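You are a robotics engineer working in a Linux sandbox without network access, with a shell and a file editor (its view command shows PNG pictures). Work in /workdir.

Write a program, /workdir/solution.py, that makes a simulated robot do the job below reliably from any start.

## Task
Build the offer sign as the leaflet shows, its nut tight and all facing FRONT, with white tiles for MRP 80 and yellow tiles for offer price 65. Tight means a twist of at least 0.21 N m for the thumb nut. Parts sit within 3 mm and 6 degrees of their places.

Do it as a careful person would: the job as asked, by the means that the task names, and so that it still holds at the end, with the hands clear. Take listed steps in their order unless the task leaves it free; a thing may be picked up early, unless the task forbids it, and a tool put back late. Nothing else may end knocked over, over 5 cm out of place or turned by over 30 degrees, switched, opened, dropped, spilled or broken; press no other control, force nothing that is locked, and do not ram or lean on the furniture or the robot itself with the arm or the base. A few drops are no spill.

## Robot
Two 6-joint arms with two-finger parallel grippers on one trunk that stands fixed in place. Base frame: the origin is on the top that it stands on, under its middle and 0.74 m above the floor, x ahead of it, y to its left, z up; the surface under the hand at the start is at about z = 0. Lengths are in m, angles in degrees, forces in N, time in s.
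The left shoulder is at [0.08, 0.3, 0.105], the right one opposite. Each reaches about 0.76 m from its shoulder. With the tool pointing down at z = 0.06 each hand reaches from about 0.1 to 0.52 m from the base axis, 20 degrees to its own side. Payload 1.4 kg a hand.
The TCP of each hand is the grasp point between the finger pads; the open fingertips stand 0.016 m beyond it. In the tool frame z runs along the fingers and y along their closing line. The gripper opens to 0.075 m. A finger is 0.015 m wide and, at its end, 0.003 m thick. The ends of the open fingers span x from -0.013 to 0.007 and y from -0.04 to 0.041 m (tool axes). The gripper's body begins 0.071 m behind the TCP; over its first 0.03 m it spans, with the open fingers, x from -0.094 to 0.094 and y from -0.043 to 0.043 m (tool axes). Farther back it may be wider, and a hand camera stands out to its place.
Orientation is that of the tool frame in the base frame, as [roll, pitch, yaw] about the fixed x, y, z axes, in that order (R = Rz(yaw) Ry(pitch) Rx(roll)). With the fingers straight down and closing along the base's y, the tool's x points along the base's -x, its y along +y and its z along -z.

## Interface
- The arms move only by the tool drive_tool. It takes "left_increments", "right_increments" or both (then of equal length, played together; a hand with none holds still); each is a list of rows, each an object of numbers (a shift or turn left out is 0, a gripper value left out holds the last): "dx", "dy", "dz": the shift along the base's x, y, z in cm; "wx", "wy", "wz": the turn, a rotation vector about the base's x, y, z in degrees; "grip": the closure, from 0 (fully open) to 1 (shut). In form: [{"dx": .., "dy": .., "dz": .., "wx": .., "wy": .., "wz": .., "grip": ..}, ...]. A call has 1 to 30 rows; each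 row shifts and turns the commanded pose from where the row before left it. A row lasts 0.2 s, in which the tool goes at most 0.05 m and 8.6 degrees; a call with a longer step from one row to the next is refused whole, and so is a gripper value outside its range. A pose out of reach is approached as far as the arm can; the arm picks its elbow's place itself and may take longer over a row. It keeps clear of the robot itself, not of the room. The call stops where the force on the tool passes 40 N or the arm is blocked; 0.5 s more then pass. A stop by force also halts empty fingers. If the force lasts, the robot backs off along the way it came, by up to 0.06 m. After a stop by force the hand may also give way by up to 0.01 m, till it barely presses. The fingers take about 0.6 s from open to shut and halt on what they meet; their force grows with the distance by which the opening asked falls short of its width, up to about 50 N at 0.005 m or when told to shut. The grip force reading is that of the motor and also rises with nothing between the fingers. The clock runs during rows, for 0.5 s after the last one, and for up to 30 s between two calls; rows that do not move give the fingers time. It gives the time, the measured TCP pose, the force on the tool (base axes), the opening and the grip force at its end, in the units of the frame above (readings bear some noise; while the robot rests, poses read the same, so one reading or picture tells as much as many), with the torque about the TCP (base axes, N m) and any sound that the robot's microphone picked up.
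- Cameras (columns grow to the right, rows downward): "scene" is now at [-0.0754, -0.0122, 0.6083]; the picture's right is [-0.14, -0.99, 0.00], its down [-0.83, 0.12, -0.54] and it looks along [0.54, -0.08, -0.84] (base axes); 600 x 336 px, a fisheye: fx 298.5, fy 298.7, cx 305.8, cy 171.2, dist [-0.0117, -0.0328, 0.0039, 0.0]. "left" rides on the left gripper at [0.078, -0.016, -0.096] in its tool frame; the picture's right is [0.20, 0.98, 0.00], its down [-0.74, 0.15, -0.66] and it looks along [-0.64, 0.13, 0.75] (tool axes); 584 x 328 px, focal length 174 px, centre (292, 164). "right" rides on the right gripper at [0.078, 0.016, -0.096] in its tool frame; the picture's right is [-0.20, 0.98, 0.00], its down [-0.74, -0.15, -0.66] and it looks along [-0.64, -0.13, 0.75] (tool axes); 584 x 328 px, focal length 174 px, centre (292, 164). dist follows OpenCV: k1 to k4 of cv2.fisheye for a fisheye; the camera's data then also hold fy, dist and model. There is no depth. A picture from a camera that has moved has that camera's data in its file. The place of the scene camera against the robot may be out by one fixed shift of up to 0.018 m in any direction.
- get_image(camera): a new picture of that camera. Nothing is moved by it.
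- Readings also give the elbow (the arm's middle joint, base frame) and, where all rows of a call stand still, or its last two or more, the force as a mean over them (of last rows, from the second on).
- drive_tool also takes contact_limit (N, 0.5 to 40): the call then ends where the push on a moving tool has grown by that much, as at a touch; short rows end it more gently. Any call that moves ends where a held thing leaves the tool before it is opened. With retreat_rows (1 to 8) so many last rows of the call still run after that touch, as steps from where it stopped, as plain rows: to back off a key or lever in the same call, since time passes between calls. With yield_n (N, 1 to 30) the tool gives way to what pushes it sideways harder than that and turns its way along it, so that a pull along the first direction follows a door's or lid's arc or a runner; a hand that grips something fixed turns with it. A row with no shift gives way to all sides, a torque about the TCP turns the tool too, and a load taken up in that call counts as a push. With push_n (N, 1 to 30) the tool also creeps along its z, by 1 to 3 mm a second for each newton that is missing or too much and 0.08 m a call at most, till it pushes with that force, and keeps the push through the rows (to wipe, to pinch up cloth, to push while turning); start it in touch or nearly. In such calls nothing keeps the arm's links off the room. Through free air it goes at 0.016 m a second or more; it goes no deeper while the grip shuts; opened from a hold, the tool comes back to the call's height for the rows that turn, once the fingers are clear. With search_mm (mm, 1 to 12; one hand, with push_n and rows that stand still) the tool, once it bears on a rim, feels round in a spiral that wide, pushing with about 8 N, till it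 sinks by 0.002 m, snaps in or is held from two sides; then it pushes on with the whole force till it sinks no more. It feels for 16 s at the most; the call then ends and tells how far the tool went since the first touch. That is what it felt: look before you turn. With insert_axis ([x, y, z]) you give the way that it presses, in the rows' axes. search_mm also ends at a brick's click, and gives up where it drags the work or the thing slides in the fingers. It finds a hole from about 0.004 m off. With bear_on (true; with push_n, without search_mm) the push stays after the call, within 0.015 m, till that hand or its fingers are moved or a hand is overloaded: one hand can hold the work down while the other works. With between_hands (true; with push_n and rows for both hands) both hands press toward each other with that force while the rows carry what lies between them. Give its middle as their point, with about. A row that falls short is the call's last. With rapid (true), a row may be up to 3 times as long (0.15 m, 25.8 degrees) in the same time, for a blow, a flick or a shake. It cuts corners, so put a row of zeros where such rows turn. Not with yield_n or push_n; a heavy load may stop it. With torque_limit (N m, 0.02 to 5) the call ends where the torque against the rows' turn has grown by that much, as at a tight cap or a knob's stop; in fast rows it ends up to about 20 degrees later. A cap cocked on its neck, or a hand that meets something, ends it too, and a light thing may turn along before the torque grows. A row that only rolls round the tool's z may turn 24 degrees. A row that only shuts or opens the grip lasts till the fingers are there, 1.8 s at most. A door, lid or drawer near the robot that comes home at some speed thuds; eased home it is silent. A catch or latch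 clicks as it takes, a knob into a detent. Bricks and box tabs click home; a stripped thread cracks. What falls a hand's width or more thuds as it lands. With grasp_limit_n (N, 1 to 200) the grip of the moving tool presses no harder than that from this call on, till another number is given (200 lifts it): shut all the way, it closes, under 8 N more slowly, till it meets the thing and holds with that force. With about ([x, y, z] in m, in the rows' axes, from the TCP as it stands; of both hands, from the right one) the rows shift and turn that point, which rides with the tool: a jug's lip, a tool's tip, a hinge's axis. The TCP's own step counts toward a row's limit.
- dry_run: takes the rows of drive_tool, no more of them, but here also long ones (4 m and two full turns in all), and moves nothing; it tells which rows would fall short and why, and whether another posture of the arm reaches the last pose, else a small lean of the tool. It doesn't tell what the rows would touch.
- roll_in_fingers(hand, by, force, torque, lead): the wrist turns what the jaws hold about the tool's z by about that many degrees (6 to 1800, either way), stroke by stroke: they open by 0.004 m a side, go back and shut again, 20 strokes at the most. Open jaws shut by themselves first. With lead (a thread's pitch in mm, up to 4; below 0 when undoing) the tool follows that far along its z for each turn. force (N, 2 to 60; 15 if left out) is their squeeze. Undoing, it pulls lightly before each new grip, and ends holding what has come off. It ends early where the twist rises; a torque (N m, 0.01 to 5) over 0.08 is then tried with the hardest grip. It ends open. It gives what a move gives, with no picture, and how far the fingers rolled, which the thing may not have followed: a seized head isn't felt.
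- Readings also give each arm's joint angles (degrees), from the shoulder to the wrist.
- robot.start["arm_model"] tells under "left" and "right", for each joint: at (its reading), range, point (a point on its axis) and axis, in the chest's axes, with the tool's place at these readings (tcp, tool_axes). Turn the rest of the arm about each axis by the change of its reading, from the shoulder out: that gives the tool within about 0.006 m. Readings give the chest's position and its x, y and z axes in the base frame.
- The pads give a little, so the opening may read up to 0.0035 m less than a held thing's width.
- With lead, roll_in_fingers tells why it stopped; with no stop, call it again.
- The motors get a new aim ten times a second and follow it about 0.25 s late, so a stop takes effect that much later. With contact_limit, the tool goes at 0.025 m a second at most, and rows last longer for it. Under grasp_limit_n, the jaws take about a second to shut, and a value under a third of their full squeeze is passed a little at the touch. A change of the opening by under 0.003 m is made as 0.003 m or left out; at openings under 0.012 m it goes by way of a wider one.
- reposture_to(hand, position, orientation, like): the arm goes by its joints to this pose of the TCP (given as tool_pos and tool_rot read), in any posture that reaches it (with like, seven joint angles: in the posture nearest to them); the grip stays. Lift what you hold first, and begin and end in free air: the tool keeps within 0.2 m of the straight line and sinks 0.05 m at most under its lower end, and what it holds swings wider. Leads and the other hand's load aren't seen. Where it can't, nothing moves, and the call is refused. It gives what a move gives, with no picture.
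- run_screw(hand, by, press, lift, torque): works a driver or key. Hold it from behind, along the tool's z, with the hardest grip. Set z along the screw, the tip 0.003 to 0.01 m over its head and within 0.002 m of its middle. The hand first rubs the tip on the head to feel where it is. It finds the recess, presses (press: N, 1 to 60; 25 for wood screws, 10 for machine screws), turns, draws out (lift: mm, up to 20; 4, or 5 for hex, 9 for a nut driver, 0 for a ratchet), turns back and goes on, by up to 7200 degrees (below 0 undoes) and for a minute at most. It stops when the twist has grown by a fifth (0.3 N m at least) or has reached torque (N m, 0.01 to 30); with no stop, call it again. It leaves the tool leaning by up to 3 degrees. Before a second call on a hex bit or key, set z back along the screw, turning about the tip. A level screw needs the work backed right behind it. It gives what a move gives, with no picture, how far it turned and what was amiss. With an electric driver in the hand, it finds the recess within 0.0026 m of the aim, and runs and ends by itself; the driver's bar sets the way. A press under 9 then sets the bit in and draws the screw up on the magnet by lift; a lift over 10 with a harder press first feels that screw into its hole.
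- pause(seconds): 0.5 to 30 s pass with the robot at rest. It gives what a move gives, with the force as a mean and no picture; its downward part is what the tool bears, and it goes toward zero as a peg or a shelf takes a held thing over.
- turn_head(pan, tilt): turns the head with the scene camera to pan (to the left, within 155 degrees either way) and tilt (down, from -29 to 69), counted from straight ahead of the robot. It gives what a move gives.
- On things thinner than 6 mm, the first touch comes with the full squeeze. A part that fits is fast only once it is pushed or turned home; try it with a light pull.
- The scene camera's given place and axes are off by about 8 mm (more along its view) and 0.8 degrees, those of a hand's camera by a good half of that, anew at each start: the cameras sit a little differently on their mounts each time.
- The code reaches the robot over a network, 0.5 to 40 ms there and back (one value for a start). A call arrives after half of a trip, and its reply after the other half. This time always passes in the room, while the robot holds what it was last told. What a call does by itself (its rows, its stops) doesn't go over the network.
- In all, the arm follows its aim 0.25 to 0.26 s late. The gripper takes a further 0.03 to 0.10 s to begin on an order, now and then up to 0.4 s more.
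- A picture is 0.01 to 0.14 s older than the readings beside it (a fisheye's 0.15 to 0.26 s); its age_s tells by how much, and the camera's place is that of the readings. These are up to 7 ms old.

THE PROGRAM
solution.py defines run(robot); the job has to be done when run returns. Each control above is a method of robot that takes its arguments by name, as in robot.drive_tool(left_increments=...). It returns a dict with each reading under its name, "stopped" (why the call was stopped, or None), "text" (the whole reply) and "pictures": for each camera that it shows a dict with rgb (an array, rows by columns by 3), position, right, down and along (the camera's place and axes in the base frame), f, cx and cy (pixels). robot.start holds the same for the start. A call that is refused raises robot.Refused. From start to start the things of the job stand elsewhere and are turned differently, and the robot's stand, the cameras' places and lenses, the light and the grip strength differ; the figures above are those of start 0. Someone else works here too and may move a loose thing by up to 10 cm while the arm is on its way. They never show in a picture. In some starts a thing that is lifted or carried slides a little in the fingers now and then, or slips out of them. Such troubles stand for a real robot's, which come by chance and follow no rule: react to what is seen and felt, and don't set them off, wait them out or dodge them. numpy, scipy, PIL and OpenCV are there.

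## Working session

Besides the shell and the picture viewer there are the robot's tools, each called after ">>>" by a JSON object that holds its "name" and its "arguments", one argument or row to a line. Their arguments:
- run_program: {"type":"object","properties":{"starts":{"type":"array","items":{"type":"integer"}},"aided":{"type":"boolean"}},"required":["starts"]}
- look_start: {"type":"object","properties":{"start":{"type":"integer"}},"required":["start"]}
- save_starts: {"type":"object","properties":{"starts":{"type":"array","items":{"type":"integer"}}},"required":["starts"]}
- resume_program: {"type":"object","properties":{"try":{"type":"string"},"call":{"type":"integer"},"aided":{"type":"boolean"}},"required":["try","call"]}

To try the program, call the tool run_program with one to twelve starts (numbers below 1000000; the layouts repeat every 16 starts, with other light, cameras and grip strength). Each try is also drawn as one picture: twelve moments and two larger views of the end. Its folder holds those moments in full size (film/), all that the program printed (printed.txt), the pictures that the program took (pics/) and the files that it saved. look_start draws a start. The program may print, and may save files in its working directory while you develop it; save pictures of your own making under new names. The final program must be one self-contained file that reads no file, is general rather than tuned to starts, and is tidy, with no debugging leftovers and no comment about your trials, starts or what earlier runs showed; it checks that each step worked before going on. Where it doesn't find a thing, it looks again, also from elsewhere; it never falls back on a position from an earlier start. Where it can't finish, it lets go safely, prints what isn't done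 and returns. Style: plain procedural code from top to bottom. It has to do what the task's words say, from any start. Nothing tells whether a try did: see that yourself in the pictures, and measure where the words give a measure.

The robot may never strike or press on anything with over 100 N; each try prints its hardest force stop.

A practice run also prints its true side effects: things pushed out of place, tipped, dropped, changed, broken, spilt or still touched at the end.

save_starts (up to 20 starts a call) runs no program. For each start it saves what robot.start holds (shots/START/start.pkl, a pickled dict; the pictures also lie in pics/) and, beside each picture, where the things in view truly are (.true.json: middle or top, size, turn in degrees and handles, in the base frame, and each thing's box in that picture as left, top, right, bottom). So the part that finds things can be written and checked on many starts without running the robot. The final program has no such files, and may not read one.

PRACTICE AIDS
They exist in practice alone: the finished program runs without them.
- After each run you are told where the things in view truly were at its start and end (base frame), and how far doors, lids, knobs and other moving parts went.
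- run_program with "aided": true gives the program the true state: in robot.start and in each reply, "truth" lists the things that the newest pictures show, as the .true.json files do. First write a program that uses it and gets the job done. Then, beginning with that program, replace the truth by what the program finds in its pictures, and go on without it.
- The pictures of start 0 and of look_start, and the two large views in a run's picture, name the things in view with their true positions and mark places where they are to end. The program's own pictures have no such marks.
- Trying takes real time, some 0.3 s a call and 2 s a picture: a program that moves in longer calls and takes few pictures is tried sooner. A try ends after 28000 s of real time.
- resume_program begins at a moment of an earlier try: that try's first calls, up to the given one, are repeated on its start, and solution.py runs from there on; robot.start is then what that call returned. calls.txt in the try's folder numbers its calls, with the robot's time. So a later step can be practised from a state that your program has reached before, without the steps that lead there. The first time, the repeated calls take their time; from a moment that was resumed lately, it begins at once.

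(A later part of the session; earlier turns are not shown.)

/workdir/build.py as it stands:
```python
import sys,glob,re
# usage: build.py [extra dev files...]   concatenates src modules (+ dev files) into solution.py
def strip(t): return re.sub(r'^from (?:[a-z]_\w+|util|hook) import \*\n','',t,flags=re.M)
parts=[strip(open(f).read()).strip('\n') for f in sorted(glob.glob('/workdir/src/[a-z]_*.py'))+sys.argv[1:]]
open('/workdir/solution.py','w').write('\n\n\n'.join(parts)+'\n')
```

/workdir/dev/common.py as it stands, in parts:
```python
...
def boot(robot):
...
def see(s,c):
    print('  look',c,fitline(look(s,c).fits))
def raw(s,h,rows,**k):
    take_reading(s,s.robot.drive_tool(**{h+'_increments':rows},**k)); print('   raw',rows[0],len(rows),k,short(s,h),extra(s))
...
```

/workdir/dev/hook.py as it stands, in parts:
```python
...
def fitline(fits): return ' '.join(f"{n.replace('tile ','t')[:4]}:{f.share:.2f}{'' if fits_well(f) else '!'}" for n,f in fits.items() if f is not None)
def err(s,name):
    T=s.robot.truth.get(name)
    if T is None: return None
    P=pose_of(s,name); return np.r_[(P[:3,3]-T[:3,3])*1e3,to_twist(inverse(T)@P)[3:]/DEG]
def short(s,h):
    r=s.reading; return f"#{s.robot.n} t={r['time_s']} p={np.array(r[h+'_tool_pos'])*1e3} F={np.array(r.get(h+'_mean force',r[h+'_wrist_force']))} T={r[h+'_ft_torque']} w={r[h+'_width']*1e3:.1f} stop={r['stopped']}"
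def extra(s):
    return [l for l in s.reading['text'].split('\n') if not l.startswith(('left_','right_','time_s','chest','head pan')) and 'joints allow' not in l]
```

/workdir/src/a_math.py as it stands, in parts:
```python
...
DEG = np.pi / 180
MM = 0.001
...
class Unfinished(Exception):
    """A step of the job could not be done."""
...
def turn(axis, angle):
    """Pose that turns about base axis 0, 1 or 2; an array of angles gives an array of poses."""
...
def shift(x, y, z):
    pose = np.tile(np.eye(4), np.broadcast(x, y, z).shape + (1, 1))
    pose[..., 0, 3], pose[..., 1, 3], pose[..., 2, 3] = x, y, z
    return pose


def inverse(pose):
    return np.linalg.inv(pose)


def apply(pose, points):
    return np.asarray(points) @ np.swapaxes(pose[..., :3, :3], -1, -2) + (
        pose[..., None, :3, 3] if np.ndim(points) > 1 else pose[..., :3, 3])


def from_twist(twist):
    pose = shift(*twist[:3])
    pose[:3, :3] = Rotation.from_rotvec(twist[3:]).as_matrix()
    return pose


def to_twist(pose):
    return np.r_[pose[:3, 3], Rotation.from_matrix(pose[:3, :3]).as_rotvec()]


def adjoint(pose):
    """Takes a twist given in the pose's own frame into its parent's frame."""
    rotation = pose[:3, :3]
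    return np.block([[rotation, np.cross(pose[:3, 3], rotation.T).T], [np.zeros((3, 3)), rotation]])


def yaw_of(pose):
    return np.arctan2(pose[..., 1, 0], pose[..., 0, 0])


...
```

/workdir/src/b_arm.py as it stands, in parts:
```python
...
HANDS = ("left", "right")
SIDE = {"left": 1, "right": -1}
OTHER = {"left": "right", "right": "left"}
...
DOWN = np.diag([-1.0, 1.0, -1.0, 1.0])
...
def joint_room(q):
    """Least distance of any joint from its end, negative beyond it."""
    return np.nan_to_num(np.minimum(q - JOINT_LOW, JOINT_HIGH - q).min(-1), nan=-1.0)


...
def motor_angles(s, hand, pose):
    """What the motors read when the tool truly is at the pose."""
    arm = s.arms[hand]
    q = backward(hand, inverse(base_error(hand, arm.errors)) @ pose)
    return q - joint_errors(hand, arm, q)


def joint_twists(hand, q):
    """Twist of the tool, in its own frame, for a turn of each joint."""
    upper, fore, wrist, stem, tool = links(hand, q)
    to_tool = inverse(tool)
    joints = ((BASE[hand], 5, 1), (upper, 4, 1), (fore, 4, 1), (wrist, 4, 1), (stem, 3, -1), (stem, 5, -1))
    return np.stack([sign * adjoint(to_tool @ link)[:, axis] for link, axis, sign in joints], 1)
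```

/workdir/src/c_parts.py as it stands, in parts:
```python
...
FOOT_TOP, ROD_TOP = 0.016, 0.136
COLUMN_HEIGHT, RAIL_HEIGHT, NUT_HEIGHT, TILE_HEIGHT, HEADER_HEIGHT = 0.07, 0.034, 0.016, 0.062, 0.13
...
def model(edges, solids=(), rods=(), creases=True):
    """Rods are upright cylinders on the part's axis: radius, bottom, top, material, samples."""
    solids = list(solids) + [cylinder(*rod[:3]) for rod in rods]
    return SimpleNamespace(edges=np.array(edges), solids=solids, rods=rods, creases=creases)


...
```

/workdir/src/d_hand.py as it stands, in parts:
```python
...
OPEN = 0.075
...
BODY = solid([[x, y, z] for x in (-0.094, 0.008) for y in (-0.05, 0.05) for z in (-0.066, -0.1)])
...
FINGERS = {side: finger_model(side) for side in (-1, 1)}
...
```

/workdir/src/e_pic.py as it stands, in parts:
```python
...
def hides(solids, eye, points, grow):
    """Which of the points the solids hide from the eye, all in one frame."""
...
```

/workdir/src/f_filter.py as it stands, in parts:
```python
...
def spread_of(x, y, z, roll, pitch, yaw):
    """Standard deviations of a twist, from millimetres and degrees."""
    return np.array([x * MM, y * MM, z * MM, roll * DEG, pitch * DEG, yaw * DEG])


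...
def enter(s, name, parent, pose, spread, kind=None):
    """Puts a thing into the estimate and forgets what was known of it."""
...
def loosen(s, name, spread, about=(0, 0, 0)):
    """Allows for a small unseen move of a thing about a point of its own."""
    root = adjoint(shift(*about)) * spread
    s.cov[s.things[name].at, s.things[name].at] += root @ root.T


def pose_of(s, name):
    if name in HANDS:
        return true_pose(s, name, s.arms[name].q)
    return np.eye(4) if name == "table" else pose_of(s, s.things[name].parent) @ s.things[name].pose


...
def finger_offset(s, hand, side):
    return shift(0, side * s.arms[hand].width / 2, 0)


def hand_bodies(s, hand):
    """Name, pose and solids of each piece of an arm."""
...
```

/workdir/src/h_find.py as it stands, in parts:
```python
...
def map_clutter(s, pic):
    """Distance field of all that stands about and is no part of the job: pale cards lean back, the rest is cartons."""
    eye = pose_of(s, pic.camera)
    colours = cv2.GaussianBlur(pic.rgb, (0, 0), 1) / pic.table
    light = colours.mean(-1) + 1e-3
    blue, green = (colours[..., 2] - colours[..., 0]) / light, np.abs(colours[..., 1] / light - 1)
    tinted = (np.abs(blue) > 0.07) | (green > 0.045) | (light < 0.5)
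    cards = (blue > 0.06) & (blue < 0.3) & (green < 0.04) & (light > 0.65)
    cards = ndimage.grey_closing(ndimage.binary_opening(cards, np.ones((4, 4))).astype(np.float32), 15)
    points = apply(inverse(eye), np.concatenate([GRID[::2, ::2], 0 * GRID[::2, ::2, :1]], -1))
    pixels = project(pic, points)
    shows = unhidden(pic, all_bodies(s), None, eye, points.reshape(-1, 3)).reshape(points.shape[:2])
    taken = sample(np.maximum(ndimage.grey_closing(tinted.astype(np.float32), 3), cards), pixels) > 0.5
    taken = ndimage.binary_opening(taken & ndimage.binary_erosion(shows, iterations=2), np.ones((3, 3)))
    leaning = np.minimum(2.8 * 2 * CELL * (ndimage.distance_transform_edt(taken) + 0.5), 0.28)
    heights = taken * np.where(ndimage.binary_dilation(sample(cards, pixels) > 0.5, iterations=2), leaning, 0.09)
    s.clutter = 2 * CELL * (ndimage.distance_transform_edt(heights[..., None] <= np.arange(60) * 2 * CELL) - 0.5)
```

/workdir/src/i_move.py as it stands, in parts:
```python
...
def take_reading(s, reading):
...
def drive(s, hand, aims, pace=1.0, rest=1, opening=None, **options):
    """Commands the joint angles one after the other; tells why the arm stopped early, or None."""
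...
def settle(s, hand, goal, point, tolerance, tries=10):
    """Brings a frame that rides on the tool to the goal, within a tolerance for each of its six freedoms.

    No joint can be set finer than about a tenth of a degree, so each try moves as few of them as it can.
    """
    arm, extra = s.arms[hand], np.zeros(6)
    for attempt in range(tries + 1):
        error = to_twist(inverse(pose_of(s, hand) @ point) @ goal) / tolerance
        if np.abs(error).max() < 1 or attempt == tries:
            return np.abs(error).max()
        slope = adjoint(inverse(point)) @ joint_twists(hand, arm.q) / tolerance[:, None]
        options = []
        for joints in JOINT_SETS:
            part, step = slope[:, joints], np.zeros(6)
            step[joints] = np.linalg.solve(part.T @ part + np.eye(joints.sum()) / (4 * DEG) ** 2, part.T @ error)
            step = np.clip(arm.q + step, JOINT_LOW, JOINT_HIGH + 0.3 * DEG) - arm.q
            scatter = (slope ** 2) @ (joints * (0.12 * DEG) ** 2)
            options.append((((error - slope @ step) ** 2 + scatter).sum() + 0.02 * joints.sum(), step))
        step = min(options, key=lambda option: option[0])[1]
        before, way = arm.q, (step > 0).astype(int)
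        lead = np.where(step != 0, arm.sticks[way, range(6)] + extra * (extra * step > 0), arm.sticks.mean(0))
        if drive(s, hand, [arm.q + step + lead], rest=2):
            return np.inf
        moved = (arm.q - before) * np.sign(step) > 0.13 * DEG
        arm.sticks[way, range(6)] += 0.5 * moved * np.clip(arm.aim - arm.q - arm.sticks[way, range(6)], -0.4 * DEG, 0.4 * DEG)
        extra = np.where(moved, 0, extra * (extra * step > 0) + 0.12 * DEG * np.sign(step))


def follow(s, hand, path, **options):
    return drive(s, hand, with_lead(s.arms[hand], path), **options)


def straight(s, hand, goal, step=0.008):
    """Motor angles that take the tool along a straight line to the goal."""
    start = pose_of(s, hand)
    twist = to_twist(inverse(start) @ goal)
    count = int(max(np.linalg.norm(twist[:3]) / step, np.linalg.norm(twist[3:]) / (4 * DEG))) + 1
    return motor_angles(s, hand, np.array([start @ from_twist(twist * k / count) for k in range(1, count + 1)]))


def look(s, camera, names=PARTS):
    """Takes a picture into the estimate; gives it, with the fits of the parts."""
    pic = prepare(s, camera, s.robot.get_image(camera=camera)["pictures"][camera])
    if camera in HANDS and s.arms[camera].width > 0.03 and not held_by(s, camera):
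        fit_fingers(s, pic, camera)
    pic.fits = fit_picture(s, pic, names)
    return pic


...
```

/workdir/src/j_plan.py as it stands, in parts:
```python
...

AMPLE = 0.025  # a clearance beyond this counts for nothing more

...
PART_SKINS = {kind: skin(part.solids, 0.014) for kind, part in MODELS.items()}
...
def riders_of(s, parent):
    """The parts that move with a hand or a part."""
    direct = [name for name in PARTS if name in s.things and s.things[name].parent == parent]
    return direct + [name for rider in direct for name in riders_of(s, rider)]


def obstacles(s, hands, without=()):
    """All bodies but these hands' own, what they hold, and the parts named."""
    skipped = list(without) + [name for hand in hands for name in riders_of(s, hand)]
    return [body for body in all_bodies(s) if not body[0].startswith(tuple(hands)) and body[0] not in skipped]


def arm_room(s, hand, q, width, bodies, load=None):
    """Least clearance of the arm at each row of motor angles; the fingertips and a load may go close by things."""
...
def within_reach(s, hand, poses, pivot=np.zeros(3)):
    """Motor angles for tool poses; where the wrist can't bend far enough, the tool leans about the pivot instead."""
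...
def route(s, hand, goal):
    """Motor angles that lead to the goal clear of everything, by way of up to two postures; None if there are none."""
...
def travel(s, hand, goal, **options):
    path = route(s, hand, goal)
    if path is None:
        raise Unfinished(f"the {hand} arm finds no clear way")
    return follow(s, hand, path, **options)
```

View /workdir/v/a.png

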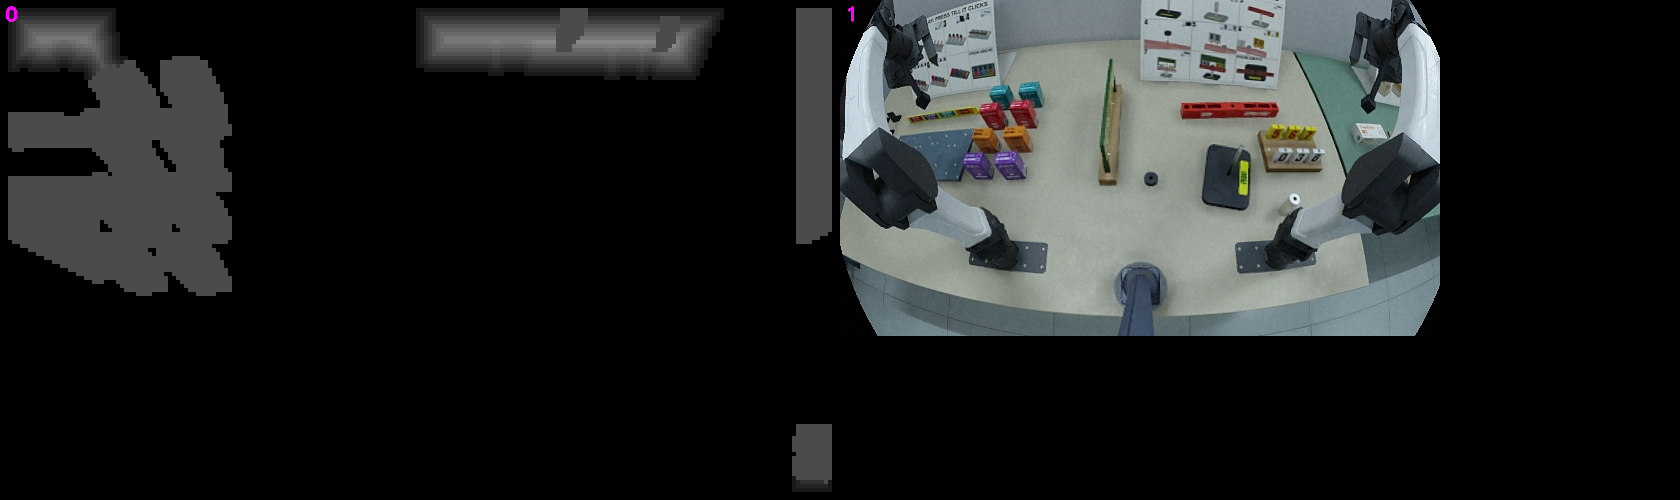

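```bash
cd /workdir/src; python - <<'E'
t=open('h_find.py').read()
t=t.replace("ndimage.binary_opening(taken & ndimage.binary_erosion(shows, iterations=2), np.ones((3, 3)))","ndimage.grey_opening(taken & ndimage.grey_erosion(shows, 5), 3)")
t=t.replace("astype(np.float32), 15)","astype(np.float32), 25)")
open('h_find.py','w').write(t)
t=open('j_plan.py').read()
t=t.replace("AMPLE = 0.025","AMPLE = 0.04")
t+='''

def line_to(s, hand, goal, pivot=np.zeros(3), **options):
    """Takes the tool along a straight line to the goal."""
    start = pose_of(s, hand)
    twist = to_twist(inverse(start) @ goal)
    count = int(max(np.linalg.norm(twist[:3]) / 0.008, np.linalg.norm(twist[3:]) / (4 * DEG))) + 1
    path = within_reach(s, hand, np.array([start @ from_twist(twist * k / count) for k in range(1, count + 1)]), pivot)
    if np.isnan(path).any():
        raise Unfinished(f"the {hand} arm can't reach that far")
    return follow(s, hand, path, **options)


def park(s, hand):
    goal = np.array([30 * SIDE[hand], -10, 80, 65, 0, 0]) * DEG
    if np.abs(s.arms[hand].q - goal).max() > 4 * DEG:
        travel(s, hand, goal)


def viewpoint(s, hand, spots, weigh=None, keep_clear=(), seed=0):
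    """Motor angles from which the hand's camera sees the spots from close by; `weigh` rates the lines of sight."""
    arm, mount, random, count = s.arms[hand], s.things[hand + " camera"].pose, np.random.default_rng(seed), 6000
    middle, distance = spots.mean(0), random.uniform(0.11, 0.34, count)
    eyes = (shift(*middle) @ turn(2, random.uniform(-np.pi, np.pi, count)) @ turn(1, random.uniform(100, 175, count) * DEG)
            @ shift(0, 0, -distance) @ turn(2, random.uniform(-np.pi, np.pi, count))
            @ turn(0, random.uniform(-25, 5, count) * DEG) @ turn(1, random.uniform(-25, 25, count) * DEG))
    q = motor_angles(s, hand, eyes @ inverse(mount))
    seen = apply(inverse(eyes), spots)
    framed = (np.abs(seen[..., 0]) < 1.35 * seen[..., 2]) & (np.abs(seen[..., 1]) < 0.8 * seen[..., 2])
    worth = framed.mean(1) ** 2 / (distance + 0.08) * (weigh((middle - eyes[:, :3, 3]) / distance[:, None]) if weigh else 1)
    worth *= (joint_room(q) > 4 * DEG) / (1 + 0.06 * np.nan_to_num(np.linalg.norm(q - arm.q, axis=1)))
    order = np.argsort(-worth)[:min(400, (worth > 0).sum())]
    bodies = obstacles(s, [hand])
    order = order[arm_room(s, hand, q[order], arm.width, bodies + list(keep_clear)) > 0.032][:40]
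    own = [(np.eye(4), [BODY])] + [(finger_offset(s, hand, side), FINGERS[side].solids) for side in FINGERS]
    for k in order:
        shows = framed[k]
        for pose, solids in [body[1:] for body in bodies] + [(eyes[k] @ inverse(mount) @ a, b) for a, b in own]:
            shows = shows & ~hides(solids, apply(inverse(pose), eyes[k, :3, 3]), apply(inverse(pose), spots), -1 * MM)
        worth[k] *= (shows.sum() / framed[k].sum()) ** 2
    return q[order[np.argsort(-worth[order])]]


def go_and_look(s, hand, spots, **options):
    """Looks at the spots with the hand's camera; None if it can't get a view of them."""
    for goal in viewpoint(s, hand, spots, **options)[:4]:
        path = route(s, hand, goal)
        if path is not None:
            follow(s, hand, path, rest=2)
            return look(s, hand)
    return None
'''
open('j_plan.py','w').write(t)
t=open('i_move.py').read()
a=t.index("def straight"); b=t.index("def look(")
t=t[:a]+t[b:]
t=t.replace('''        arm.sticks[way, range(6)] += 0.5 * moved * np.clip(arm.aim - arm.q - arm.sticks[way, range(6)], -0.4 * DEG, 0.4 * DEG)
''','''        surprise = moved * np.clip(arm.aim - arm.q - arm.sticks[way, range(6)], -0.6 * DEG, 0.6 * DEG)
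        arm.sticks += surprise * np.where(np.arange(2)[:, None] == way, 0.55, 0.15)
''')
open('i_move.py','w').write(t)
E
cat > k_hold.py <<'E'
from j_plan import *
# ---------------------------------------------------------------- taking hold of parts
# A hold is the tool's pose in the part's frame. The pads lie on upright faces, and the tool may lean along them.


def hold_kind(width, opening, heights, lean, turns, draw, top):
    """`draw` is how far the part has to go straight up to come free, `top` the height that the fingers pass."""
    leans = np.linspace(-lean, lean, 2 * int(lean / 7) + 1) * DEG
    height, lean, yaw = (a.reshape(-1, turns) for a in np.meshgrid(heights, leans, np.arange(turns) / turns * 2 * np.pi, indexing="ij"))
    holds = shift(0, 0, height) @ turn(2, yaw) @ turn(1, lean) @ DOWN
    return SimpleNamespace(width=width, opening=opening, holds=holds, draw=draw, round=turns > 2, lean=lean,
                           hover=np.maximum(top + 0.028 - height, 0.04))


HOLDS = {
    "foot": hold_kind(0.008, 0.04, (0.075, 0.11), 49, 24, 0.02, ROD_TOP),
    "column": hold_kind(0.026, 0.052, (0.035, 0.05), 56, 24, 0.01, COLUMN_HEIGHT),
    "rail": hold_kind(0.028, 0.052, (0.0215,), 35, 2, 0.01, RAIL_HEIGHT),
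    "nut": hold_kind(0.031, 0.055, (0.0185,), 0, 24, 0.01, NUT_HEIGHT),
    "white": hold_kind(0.012, 0.034, (0.043,), 42, 2, 0.02, TILE_HEIGHT),
    "header": hold_kind(0.012, 0.04, (0.1, 0.112), 42, 2, 0.027, HEADER_HEIGHT),
}
HOLDS["yellow"] = HOLDS["white"]


def raised(pose, height):
    return shift(0, 0, height) @ pose


def reach_margin(s, hand, kind, pose, rise):
    """For each hold, the room that the joints have from the part's pose up to `rise` over it; 1 is plenty."""
    tools = pose[..., None, None, :, :] @ kind.holds
    rooms = [joint_room(motor_angles(s, hand, raised(tools, height))) for height in (0, rise)]
    return np.minimum(np.minimum(*rooms) / (6 * DEG) + 0.3, 1)


def hold_margin(s, hand, name, pose, rise, bodies):
    """For each hold, the lesser of the joints' room and the open hand's clearance; 1 is plenty."""
    kind = HOLDS[s.things[name].kind]
    margin = reach_margin(s, hand, kind, pose, rise)
    bodies = bodies + [(name, pose, s.things[name].model.solids)]
    for height in (0 * kind.hover, 0.5 * kind.hover, kind.hover, 0 * kind.hover + rise):
        good = margin > 0
        q = within_reach(s, hand, raised(pose @ kind.holds[good], height[good]))
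        margin[good] = np.minimum(margin[good], (arm_room(s, hand, q, kind.opening, bodies) - 0.003) / 0.007)
    return margin


def best_carry(s, name, target, rise):
    """The hand and the holds, where the part is and at the target, that leave most margin; the margin comes first."""
    kind, options = HOLDS[s.things[name].kind], []
    bodies = obstacles(s, HANDS, [name] + riders_of(s, name))
    for hand in HANDS:
        here = hold_margin(s, hand, name, pose_of(s, name), kind.draw, bodies)
        there = hold_margin(s, hand, name, target, rise, bodies)
        pairs = np.minimum(here[:, :, None], there[:, None, :]) - (0 if kind.round else 9 * (1 - np.eye(2)))
        rolls = [np.abs(np.nan_to_num(motor_angles(s, hand, pose @ kind.holds)[..., 4:])).sum(-1) for pose in (pose_of(s, name), target)]
        liking = pairs - 0.15 * np.abs(kind.lean[:, :, None]) - 0.02 * (rolls[0][:, :, None] + rolls[1][:, None, :])
        k, a, b = np.unravel_index(liking.argmax(), liking.shape)
        options.append((liking.max(), SimpleNamespace(margin=pairs[k, a, b], hand=hand, hold=kind.holds[k, a],
                                                      tool=target @ kind.holds[k, b], hover=kind.hover[k, a])))
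    return max(options, key=lambda option: option[0])[1]


def set_opening(s, hand, opening, **options):
    take_reading(s, s.robot.drive_tool(**{hand + "_increments": [{"grip": float(1 - opening / OPEN)}]}, **options))


def enter_in_hand(s, name, hand):
    """The pads have centred the part between them and laid its faces along them."""
    thing, tool = s.things[name], pose_of(s, hand)
    pose = inverse(tool) @ pose_of(s, name)
    if HOLDS[thing.kind].round and name != "foot":
        pose = pose @ turn(2, np.arctan2(-pose[1, 0], pose[1, 1]))
    up = pose[:3, 2] * [1, 0, 1] / np.hypot(pose[0, 2], pose[2, 2])
    height = -pose[:3, 3] @ pose[:3, 2]
    across = Y * np.sign(pose[1, 1]) if name != "foot" else np.cross(up, pose[:3, 0])
    across = across / np.linalg.norm(across)
    centre = (pose[:3, 3] + height * pose[:3, 2]) * [1, 0, 1]
    pose[:3, :3], pose[:3, 3] = np.c_[np.cross(across, up), across, up], centre - height * up
    enter(s, name, hand, pose, np.zeros(6), thing.kind)
    loosen(s, name, spread_of(2, 2, 2, 2, 2, 3) if name == "foot" else spread_of(1.5, 0.3, 1, 0.4, 1.5, 0.4), height * Z)
E
cd ..; cat > dev/x3.py <<'E'
def pick(s,name,c):
    h=c.hand; kind=HOLDS[s.things[name].kind]; print('PICK',name,h,round(c.margin,2),to_twist(c.hold@DOWN)*[1e3,1e3,1e3,57,57,57])
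    travel(s,h,within_reach(s,h,raised(pose_of(s,name)@c.hold,c.hover+.01)),opening=kind.opening,rest=2); see(s,h)
    line_to(s,h,raised(pose_of(s,name)@c.hold,0.012),pace=.6); see(s,h)
    line_to(s,h,raised(pose_of(s,name)@c.hold,0.001),pace=.6)
    n=s.robot.n; r=settle(s,h,pose_of(s,name)@c.hold,np.eye(4),spread_of(1.2,1,1,1.5,2,1.5)); print('  settle',r,s.robot.n-n,err(s,name))
    set_opening(s,h,0); print('  shut',short(s,h),extra(s)); enter_in_hand(s,name,h)
    line_to(s,h,raised(pose_of(s,h),.04),pace=.4,rest=3); print('  up',short(s,h),extra(s)); see(s,h); print('  err',err(s,name))
def hover(s,name,c,parent,seat,entry,tol):
    h=c.hand; o=OTHER[h]
    if HOLDS[s.things[name].kind].round: seat=seat@turn(2,yaw_of(inverse(pose_of(s,parent)@seat)@c.tool@s.things[name].pose))
    def goal(dz): return pose_of(s,parent)@raised(seat,entry+dz)
    inhand=lambda: s.things[name].pose
    travel(s,h,within_reach(s,h,goal(.014)@inverse(inhand()),inhand()[:3,3]),pace=.7,rest=2)
    loosen(s,name,spread_of(1,.1,1,.1,1,.1),inverse(inhand())[:3,3]); see(s,h)
    eye=pose_of(s,h+' camera'); along=goal(0)[:3,3]-eye[:3,3]; along/=np.linalg.norm(along)
    spots=np.vstack([apply(pose_of(s,name),PART_SKINS[s.things[name].kind][::3]),apply(goal(0),[[0,0,0]]*5)])
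    kc=[(n,raised(p,-dz),so) for n,p,so in hand_bodies(s,h) for dz in(entry/2,entry+.014)]
    p=go_and_look(s,o,spots,weigh=lambda d:np.linalg.norm(np.cross(d,along),axis=1)*np.hypot(d[:,0],d[:,1]),keep_clear=kc); print('  obs',p and fitline(p.fits),err(s,name))
    line_to(s,h,goal(.004)@inverse(inhand()),inhand()[:3,3],pace=.5)
    for k in range(2):
        n=s.robot.n; r=settle(s,h,goal(.003),inhand(),tol); see(s,h); see(s,o)
        print('  settle',round(r,2),s.robot.n-n-2,'off',to_twist(inverse(goal(0))@pose_of(s,name))*[1e3,1e3,1e3,57,57,57],'err',err(s,name),err(s,parent))
    n=s.robot.n; r=settle(s,h,goal(.003),inhand(),tol); print('  settle',round(r,2),s.robot.n-n)
    return goal,seat
def where(s,name,goal): return to_twist(inverse(goal(0))@pose_of(s,name))*[1e3,1e3,1e3,57,57,57]
def dip(s,name,h,goal,dz):
    arm=s.arms[h]; J=adjoint(inverse(s.things[name].pose))@joint_twists(h,arm.q); d=(dz-where(s,name,goal)[2]*1e-3)/J[2,1]
    lead=arm.sticks.mean(0); lead[1]=arm.sticks[1,1]+d
    drive(s,h,[arm.q+lead*np.array([1,k,1,1,1,1]) for k in(.5,.75,1)],rest=3); print('  dip',where(s,name,goal),short(s,h))
def lower(s,name,h,goal,entry):
    if where(s,name,goal)[2]>-2:
        raw(s,h,[{}]*5,push_n=4,search_mm=4,insert_axis=[0,0,-1]); s.arms[h].aim=s.arms[h].q.copy(); print('  after search',where(s,name,goal)); see(s,OTHER[h])
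        if where(s,name,goal)[2]>-2: raise Unfinished('stuck')
    inhand=s.things[name].pose
    while where(s,name,goal)[2]*1e-3>-entry+.001:
        z0=where(s,name,goal)[2]*1e-3; z=max(z0-.03,-entry-.001)
        line_to(s,h,goal(z)@inverse(inhand),inhand[:3,3],pace=.3,rest=3); print('  lower',z,where(s,name,goal),short(s,h))
        if z0-where(s,name,goal)[2]*1e-3<.002: break
def release(s,name,c,parent,seat,spread):
    h=c.hand; kind=HOLDS[s.things[name].kind]
    set_opening(s,h,kind.opening); enter(s,name,parent,seat,spread,s.things[name].kind); loosen(s,'foot',spread_of(1.5,1.5,0,0,0,1))
    line_to(s,h,raised(pose_of(s,h),c.hover+.02),pace=.6); see(s,OTHER[h]); see(s,h); print('  placed',s.robot.truth[name][:3,3]*1e3,err(s,name),err(s,'foot'))
    park(s,OTHER[h])
def run(robot):
    s=boot(robot); pic=look(s,'scene',[]); map_clutter(s,pic)
    for h in HANDS:
        for k,n in enumerate(('foot','nut','rack' if h=='right' else 'stand')):
            p=go_and_look(s,h,apply(pose_of(s,n),PART_SKINS[n][::9]),seed=k); print('survey',h,p and fitline(p.fits))
        park(s,h)
    seat=shift(0,0,FOOT_TOP); entry=ROD_TOP-FOOT_TOP
    c=best_carry(s,'column',pose_of(s,'foot')@seat,entry+.004); pick(s,'column',c)
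    goal,seat=hover(s,'column',c,'foot',seat,entry,spread_of(.35,.35,1.5,1.2,1.2,30)); dip(s,'column',c.hand,goal,-.005); lower(s,'column',c.hand,goal,entry)
    release(s,'column',c,'foot',seat,spread_of(.3,.3,.3,.2,.2,0)); park(s,c.hand)
    seat=shift(0,0,FOOT_TOP+COLUMN_HEIGHT); entry=ROD_TOP-seat[2,3]
    c=best_carry(s,'rail',pose_of(s,'foot')@seat,entry+.004); pick(s,'rail',c)
    goal,seat=hover(s,'rail',c,'foot',seat,entry,spread_of(.35,.35,1.5,1.2,1.2,2)); dip(s,'rail',c.hand,goal,-.005); lower(s,'rail',c.hand,goal,entry)
    release(s,'rail',c,'foot',seat,spread_of(.4,.4,.3,.5,.5,2)); park(s,c.hand)
    seat=shift(0,0,ROD_TOP-.016); entry=.016
    c=best_carry(s,'nut',pose_of(s,'foot')@seat,entry-.005); pick(s,'nut',c); h=c.hand
    goal,seat=hover(s,'nut',c,'foot',seat,entry,spread_of(.35,.35,1.5,3,3,30)); dip(s,'nut',c.hand,goal,-.004)
    tr=lambda:print('   truth',[(n,(s.robot.truth[n][:3,3]*1e3).round(1),round(yaw_of(s.robot.truth[n])/DEG)) for n in('nut','rail','foot')])
    s.robot.get_image(camera=OTHER[h]); tr()
    for k in range(4):
        take_reading(s,s.robot.roll_in_fingers(hand=h,by=360,lead=1.25,torque=0.25)); print(short(s,h),extra(s)); s.robot.get_image(camera=OTHER[h]); tr()
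E
python - <<'E'
t=open('/workdir/dev/common.py').read()
import re
t=re.sub(r"def line_to.*\n","",t)
open('/workdir/dev/common.py','w').write(t)
E
python build.py dev/hook.py dev/common.py dev/x3.py
```

```text
(no output)
```

>>> {"name": "run_program", "arguments": {
  "starts": [10],
  "aided": true
}}

```text
start 10: the program crashed; ended at 84 s after 51 calls; force stops 0; side effects: sign column is still touched; picture: runs/010_start10/film.png
truly, at the start (base frame, m): sign foot middle [0.254, -0.202, 0.068], turned -12.0 degrees; sign column middle [0.163, -0.331, 0.035], turned 130.0 degrees; price rail middle [0.453, -0.243, 0.017], turned -86.0 degrees; zero tile middle [0.29, -0.34, 0.037], turned -90.0 degrees; eight tile middle [0.29, -0.44, 0.037], turned -90.0 degrees; five tile middle [0.36, -0.34, 0.037], turned -90.0 degrees; six tile middle [0.36, -0.39, 0.037], turned -90.0 degrees; header board middle [0.385, 0.075, 0.071], turned 0.0 degrees; thumb nut middle [0.246, -0.022, 0.008], turned 82.0 degrees; rose soap carton middle [0.421, 0.31, 0.043], turned -93.0 degrees; moth ball carton middle [0.343, 0.31, 0.037], turned -89.0 degrees; flush block carton middle [0.499, 0.31, 0.035], turned -88.0 degrees; rose soap carton middle [0.421, 0.405, 0.043], turned -88.0 degrees; moth ball carton middle [0.343, 0.405, 0.037], turned -93.0 degrees; air freshener carton middle [0.265, 0.31, 0.039], turned -86.0 degrees; three tile middle [0.29, -0.39, 0.037], turned -90.0 degrees
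truly, at the end (base frame, m): sign foot middle [0.328, -0.198, 0.068], turned -1.0 degrees; sign column middle [0.259, -0.203, 0.205], turned 156.0 degrees; price rail middle [0.453, -0.243, 0.017], turned -86.0 degrees; zero tile middle [0.29, -0.34, 0.037], turned -90.0 degrees; eight tile middle [0.29, -0.44, 0.037], turned -90.0 degrees; five tile middle [0.36, -0.34, 0.037], turned -90.0 degrees; six tile middle [0.36, -0.39, 0.037], turned -90.0 degrees; header board middle [0.385, 0.075, 0.071], turned 0.0 degrees; thumb nut middle [0.246, -0.022, 0.008], turned 82.0 degrees; three tile middle [0.29, -0.39, 0.037], turned -90.0 degrees; seven tile middle [0.36, -0.44, 0.037], turned -90.0 degrees; salt carton middle [0.295, -0.725, 0.018], turned -94.0 degrees; oats carton middle [0.395, -0.725, 0.02], turned -87.0 degrees; shoe polish carton middle [0.195, -0.725, 0.015], turned -85.0 degrees; leaflet middle [0.664, -0.209, 0.133], turned -92.0 degrees
one []
  up #34 t=65.9 p=[ 166.3 -331.1  142.9] F=[-1.06  6.6  -1.72] T=[-0.15, -0.04, -0.04] w=25.2 stop=None []
  look left rack:0.96 t0:0.89 t1:0.79 t2:0.89 t3:1.00 t4:1.00 t5:1.00
  err [  0.56  -0.24  -0.74   1.01   1.08 135.22]
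  look left rail:0.91 rack:0.87 t0:0.68 t1:0.50 t2:0.85 t3:0.88
  obs None [  1.56   1.65  -0.28  -1.32   3.19 135.6 ]
  look left rail:0.96 rack:0.90 t0:0.71 t1:0.65 t2:0.80
  look right 
  settle 22.16 10 off [-4.16  5.05 29.89  0.12  7.38  3.64] err [ -1.55   3.58  -0.11  -8.52   4.06 134.44] [-74.07  -3.94  -0.     0.    -0.   -11.  ]
  r = _umath_linalg.det(a, signature=signature)
Traceback (most recent call last):
  File "solution.py", line 1381, in run
    goal,seat=hover(s,'column',c,'foot',seat,entry,spread_of(.35,.35,1.5,1.2,1.2,30)); dip(s,'column',c.hand,goal,-.005); lower(s,'column',c.hand,goal,entry)
              ~~~~~^^^^^^^^^^^^^^^^^^^^^^^^^^^^^^^^^^^^^^^^^^^^^^^^^^^^^^^^^^^^^^^^^^
  File "solution.py", line 1350, in hover
    n=s.robot.n; r=settle(s,h,goal(.003),inhand(),tol); see(s,h); see(s,o)
                   ~~~~~~^^^^^^^^^^^^^^^^^^^^^^^^^^^^^
  File "solution.py", line 950, in settle
    error = to_twist(inverse(pose_of(s, hand) @ point) @ goal) / tolerance
            ~~~~~~~~^^^^^^^^^^^^^^^^^^^^^^^^^^^^^^^^^^^^^^^^^^
  File "solution.py", line 59, in to_twist
    return np.r_[pose[:3, 3], Rotation.from_matrix(pose[:3, :3]).as_rotvec()]
                              ~~~~~~~~~~~~~~~~~~~~^^^^^^^^^^^^^^
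  File "scipy/spatial/transform/_rotation.pyx", line 1159, in scipy.spatial.transform._rotation.Rotation.from_matrix
numpy.linalg.LinAlgError: SVD did not converge
```

```bash
cd /workdir && ls && wc -l src/* dev/* && cat build.py && cat src/a_math.py src/b_arm.py
```

```text
build.py
dev
pics
runs
shots
solution.py
src
start0
v
        78 src/a_math.py
       101 src/b_arm.py
       133 src/c_parts.py
        39 src/d_hand.py
       126 src/e_pic.py
       142 src/f_filter.py
       142 src/g_fit.py
       116 src/h_find.py
       105 src/i_move.py
       183 src/j_plan.py
        82 src/k_hold.py
    251497 dev/B12.pkl
    237324 dev/B8.pkl
    237317 dev/B8b.pkl
    247477 dev/L8.pkl
        37 dev/ba.py
        16 dev/c1.py
        21 dev/c2.py
        13 dev/c3.py
        25 dev/c4.py
        47 dev/cal.py
        33 dev/common.py
        23 dev/f1.py
        24 dev/f2.py
        17 dev/f3.py
        40 dev/f4.py
       170 dev/geo.py
        36 dev/hook.py
        17 dev/k1.py
        44 dev/kin.py
        25 dev/kin0.py
        12 dev/mont.py
        29 dev/mot0.py
         0 dev/mounts.pkl
        29 dev/t1.py
        10 dev/t2.py
        19 dev/t3.py
        12 dev/t4.py
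        17 dev/t5.py
        22 dev/t6.py
        15 dev/t7.py
        40 dev/util.py
        29 dev/x1.py
        20 dev/x2.py
        65 dev/x3.py
    975769 total
import sys,glob,re
# usage: build.py [extra dev files...]   concatenates src modules (+ dev files) into solution.py
def strip(t): return re.sub(r'^from (?:[a-z]_\w+|util|hook) import \*\n','',t,flags=re.M)
parts=[strip(open(f).read()).strip('\n') for f in sorted(glob.glob('/workdir/src/[a-z]_*.py'))+sys.argv[1:]]
open('/workdir/solution.py','w').write('\n\n\n'.join(parts)+'\n')
"""Builds the offer sign: foot, column, price rail, thumb nut, four tiles and the header board.

One filter holds the arms' errors, the cameras' mounts and the poses of all parts, and is fed by
fitting edge models of the parts to each picture. Moves are planned against that estimate.
Lengths are in metres and angles in radians; a pose is a 4 x 4 matrix.
"""
from types import SimpleNamespace

import cv2
import numpy as np
from scipy import ndimage
from scipy.spatial import ConvexHull
from scipy.spatial.transform import Rotation

DEG = np.pi / 180
MM = 0.001
X, Y, Z = np.eye(3)


class Unfinished(Exception):
    """A step of the job could not be done."""


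# ---------------------------------------------------------------- poses

def turn(axis, angle):
    """Pose that turns about base axis 0, 1 or 2; an array of angles gives an array of poses."""
    angle = np.asarray(angle, float)
    i, j = (axis + 1) % 3, (axis + 2) % 3
    pose = np.tile(np.eye(4), angle.shape + (1, 1))
    pose[..., i, i] = pose[..., j, j] = np.cos(angle)
    pose[..., j, i] = np.sin(angle)
    pose[..., i, j] = -np.sin(angle)
    return pose


def shift(x, y, z):
    pose = np.tile(np.eye(4), np.broadcast(x, y, z).shape + (1, 1))
    pose[..., 0, 3], pose[..., 1, 3], pose[..., 2, 3] = x, y, z
    return pose


def inverse(pose):
    return np.linalg.inv(pose)


def apply(pose, points):
    return np.asarray(points) @ np.swapaxes(pose[..., :3, :3], -1, -2) + (
        pose[..., None, :3, 3] if np.ndim(points) > 1 else pose[..., :3, 3])


def from_twist(twist):
    pose = shift(*twist[:3])
    pose[:3, :3] = Rotation.from_rotvec(twist[3:]).as_matrix()
    return pose


def to_twist(pose):
    return np.r_[pose[:3, 3], Rotation.from_matrix(pose[:3, :3]).as_rotvec()]


def adjoint(pose):
    """Takes a twist given in the pose's own frame into its parent's frame."""
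    rotation = pose[:3, :3]
    return np.block([[rotation, np.cross(pose[:3, 3], rotation.T).T], [np.zeros((3, 3)), rotation]])


def yaw_of(pose):
    return np.arctan2(pose[..., 1, 0], pose[..., 0, 0])


def wrap(angle):
    return (angle + np.pi) % (2 * np.pi) - np.pi


def ramp(value, zero, one):
    return np.clip((value - zero) / (one - zero), 0, 1)

from a_math import *
# ---------------------------------------------------------------- arms
# Joints of both arms: azimuth, shoulder, elbow, wrist pitch, wrist lean, roll.

HANDS = ("left", "right")
SIDE = {"left": 1, "right": -1}
OTHER = {"left": "right", "right": "left"}
BASE = {hand: shift(0.06, 0.3 * SIDE[hand], 0.105) for hand in HANDS}
SHOULDER, UPPER_ARM, FOREARM, WRIST = 0.02, 0.264, (0.245, 0.06), 0.074
DOWN = np.diag([-1.0, 1.0, -1.0, 1.0])
TOOL = DOWN @ shift(0.044, 0, 0.1663)
JOINT_LOW = np.array([-120, -50, 12, -80, -70, -117]) * DEG
JOINT_HIGH = np.array([120, 100, 150, 87.3, 70, 117]) * DEG
STICTION = np.array([0.33, 0.8, 0.72, 0.8, 0.52, 0.48]) * DEG

# An arm's errors: base twist, joint offsets, flex under its weight, backlash, play left by the last move.
ARM_SPREAD = np.r_[np.array([5, 3, 2]) * MM, np.array([0.3, 0.4, 0.3, 0.6, 0.6, 0.6, 3, 3, 3]) * DEG,
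                   np.array([0, 0.8, 1, 3, 4, 2]) * DEG, [0.08 * DEG] * 6, [0.1 * DEG] * 6]
ARM_MEAN = np.r_[np.array([4, -1, 0]) * MM, np.array([0, -0.7, 0, 0, 0, 0, 0, 0, 0]) * DEG,
                 np.array([0, 0.8, 1, 3.8, 5, 1]) * DEG, np.array([0.14, 0.05, 0.03, 0.05, 0.08, 0.05]) * DEG, np.zeros(6)]
OFFSET, FLEX, LASH, PLAY = (slice(k, k + 6) for k in (6, 12, 18, 24))


def links(hand, q):
    """Poses of upper arm, forearm, wrist, hand and tool for one row or many rows of joint angles."""
    q = np.moveaxis(q, -1, 0)
    upper = BASE[hand] @ turn(2, q[0]) @ shift(SHOULDER, 0, 0) @ turn(1, q[1])
    fore = upper @ shift(0, 0, UPPER_ARM) @ turn(1, q[2] - np.pi / 2)
    wrist = fore @ shift(FOREARM[0], 0, FOREARM[1]) @ turn(1, q[3] - np.pi / 2)
    stem = wrist @ shift(0, 0, -WRIST) @ turn(0, -q[4])
    return upper, fore, wrist, stem, stem @ turn(2, -q[5]) @ TOOL


def forward(hand, q):
    return links(hand, q)[-1]


def backward(hand, pose):
    """Joint angles for one or many tool poses; NaN where the arm is too short."""
    stem = inverse(BASE[hand]) @ pose @ inverse(TOOL)
    x, y, z = np.moveaxis(stem[..., :3, 3], -1, 0)
    azimuth = np.arctan2(y, x)
    axes = turn(2, -azimuth) @ stem
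    pitch = np.arctan2(axes[..., 0, 2], axes[..., 2, 2])
    out, up = np.hypot(x, y) - SHOULDER + WRIST * np.sin(pitch), z + WRIST * np.cos(pitch)
    length = np.hypot(*FOREARM)
    cosine = (out ** 2 + up ** 2 - UPPER_ARM ** 2 - length ** 2) / (2 * UPPER_ARM * length)
    bend = np.arccos(np.where(np.abs(cosine) < 1, cosine, np.nan))
    shoulder = np.arctan2(out, up) - np.arctan2(length * np.sin(bend), UPPER_ARM + length * np.cos(bend))
    elbow = bend + np.arctan2(FOREARM[1], FOREARM[0])
    return np.stack([azimuth, shoulder, elbow, pitch + np.pi - shoulder - elbow,
                     np.arcsin(np.clip(axes[..., 1, 2], -1, 1)), np.arctan2(-axes[..., 1, 0], axes[..., 1, 1])], -1)


def joint_room(q):
    """Least distance of any joint from its end, negative beyond it."""
    return np.nan_to_num(np.minimum(q - JOINT_LOW, JOINT_HIGH - q).min(-1), nan=-1.0)


def weight_levers(hand, q):
    """Lever arms with which the arm's weight loads each joint."""
    upper, fore, wrist, stem, tool = links(hand, q)
    middle = apply(tool, [-0.03, 0, -0.12])
    levers = [np.zeros(middle.shape[:-1])]
    for link, axis, sign in ((upper, 1, 1), (fore, 1, 1), (wrist, 1, 1), (stem, 0, -1), (stem, 2, -1)):
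        levers.append(sign * np.cross(link[..., :3, axis], middle - link[..., :3, 3])[..., 2] * -1)
    forearm = 0.125 * np.cos(q[..., 1] + q[..., 2] - 104 * DEG)
    levers[1] = levers[1] + forearm + 0.16 * np.sin(q[..., 1])
    levers[2] = levers[2] + forearm
    return np.stack(levers, -1)


def base_error(hand, errors):
    return BASE[hand] @ from_twist(errors[:6]) @ inverse(BASE[hand])


def joint_errors(hand, arm, q):
    errors = arm.errors
    return errors[OFFSET] + errors[FLEX] * weight_levers(hand, q) - errors[LASH] * arm.slack + errors[PLAY]


def true_pose(s, hand, q):
    """Where the tool truly is when the motors read q."""
    arm = s.arms[hand]
    return base_error(hand, arm.errors) @ forward(hand, q + joint_errors(hand, arm, q))


def motor_angles(s, hand, pose):
    """What the motors read when the tool truly is at the pose."""
    arm = s.arms[hand]
    q = backward(hand, inverse(base_error(hand, arm.errors)) @ pose)
    return q - joint_errors(hand, arm, q)


def joint_twists(hand, q):
    """Twist of the tool, in its own frame, for a turn of each joint."""
    upper, fore, wrist, stem, tool = links(hand, q)
    to_tool = inverse(tool)
    joints = ((BASE[hand], 5, 1), (upper, 4, 1), (fore, 4, 1), (wrist, 4, 1), (stem, 3, -1), (stem, 5, -1))
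    return np.stack([sign * adjoint(to_tool @ link)[:, axis] for link, axis, sign in joints], 1)
```

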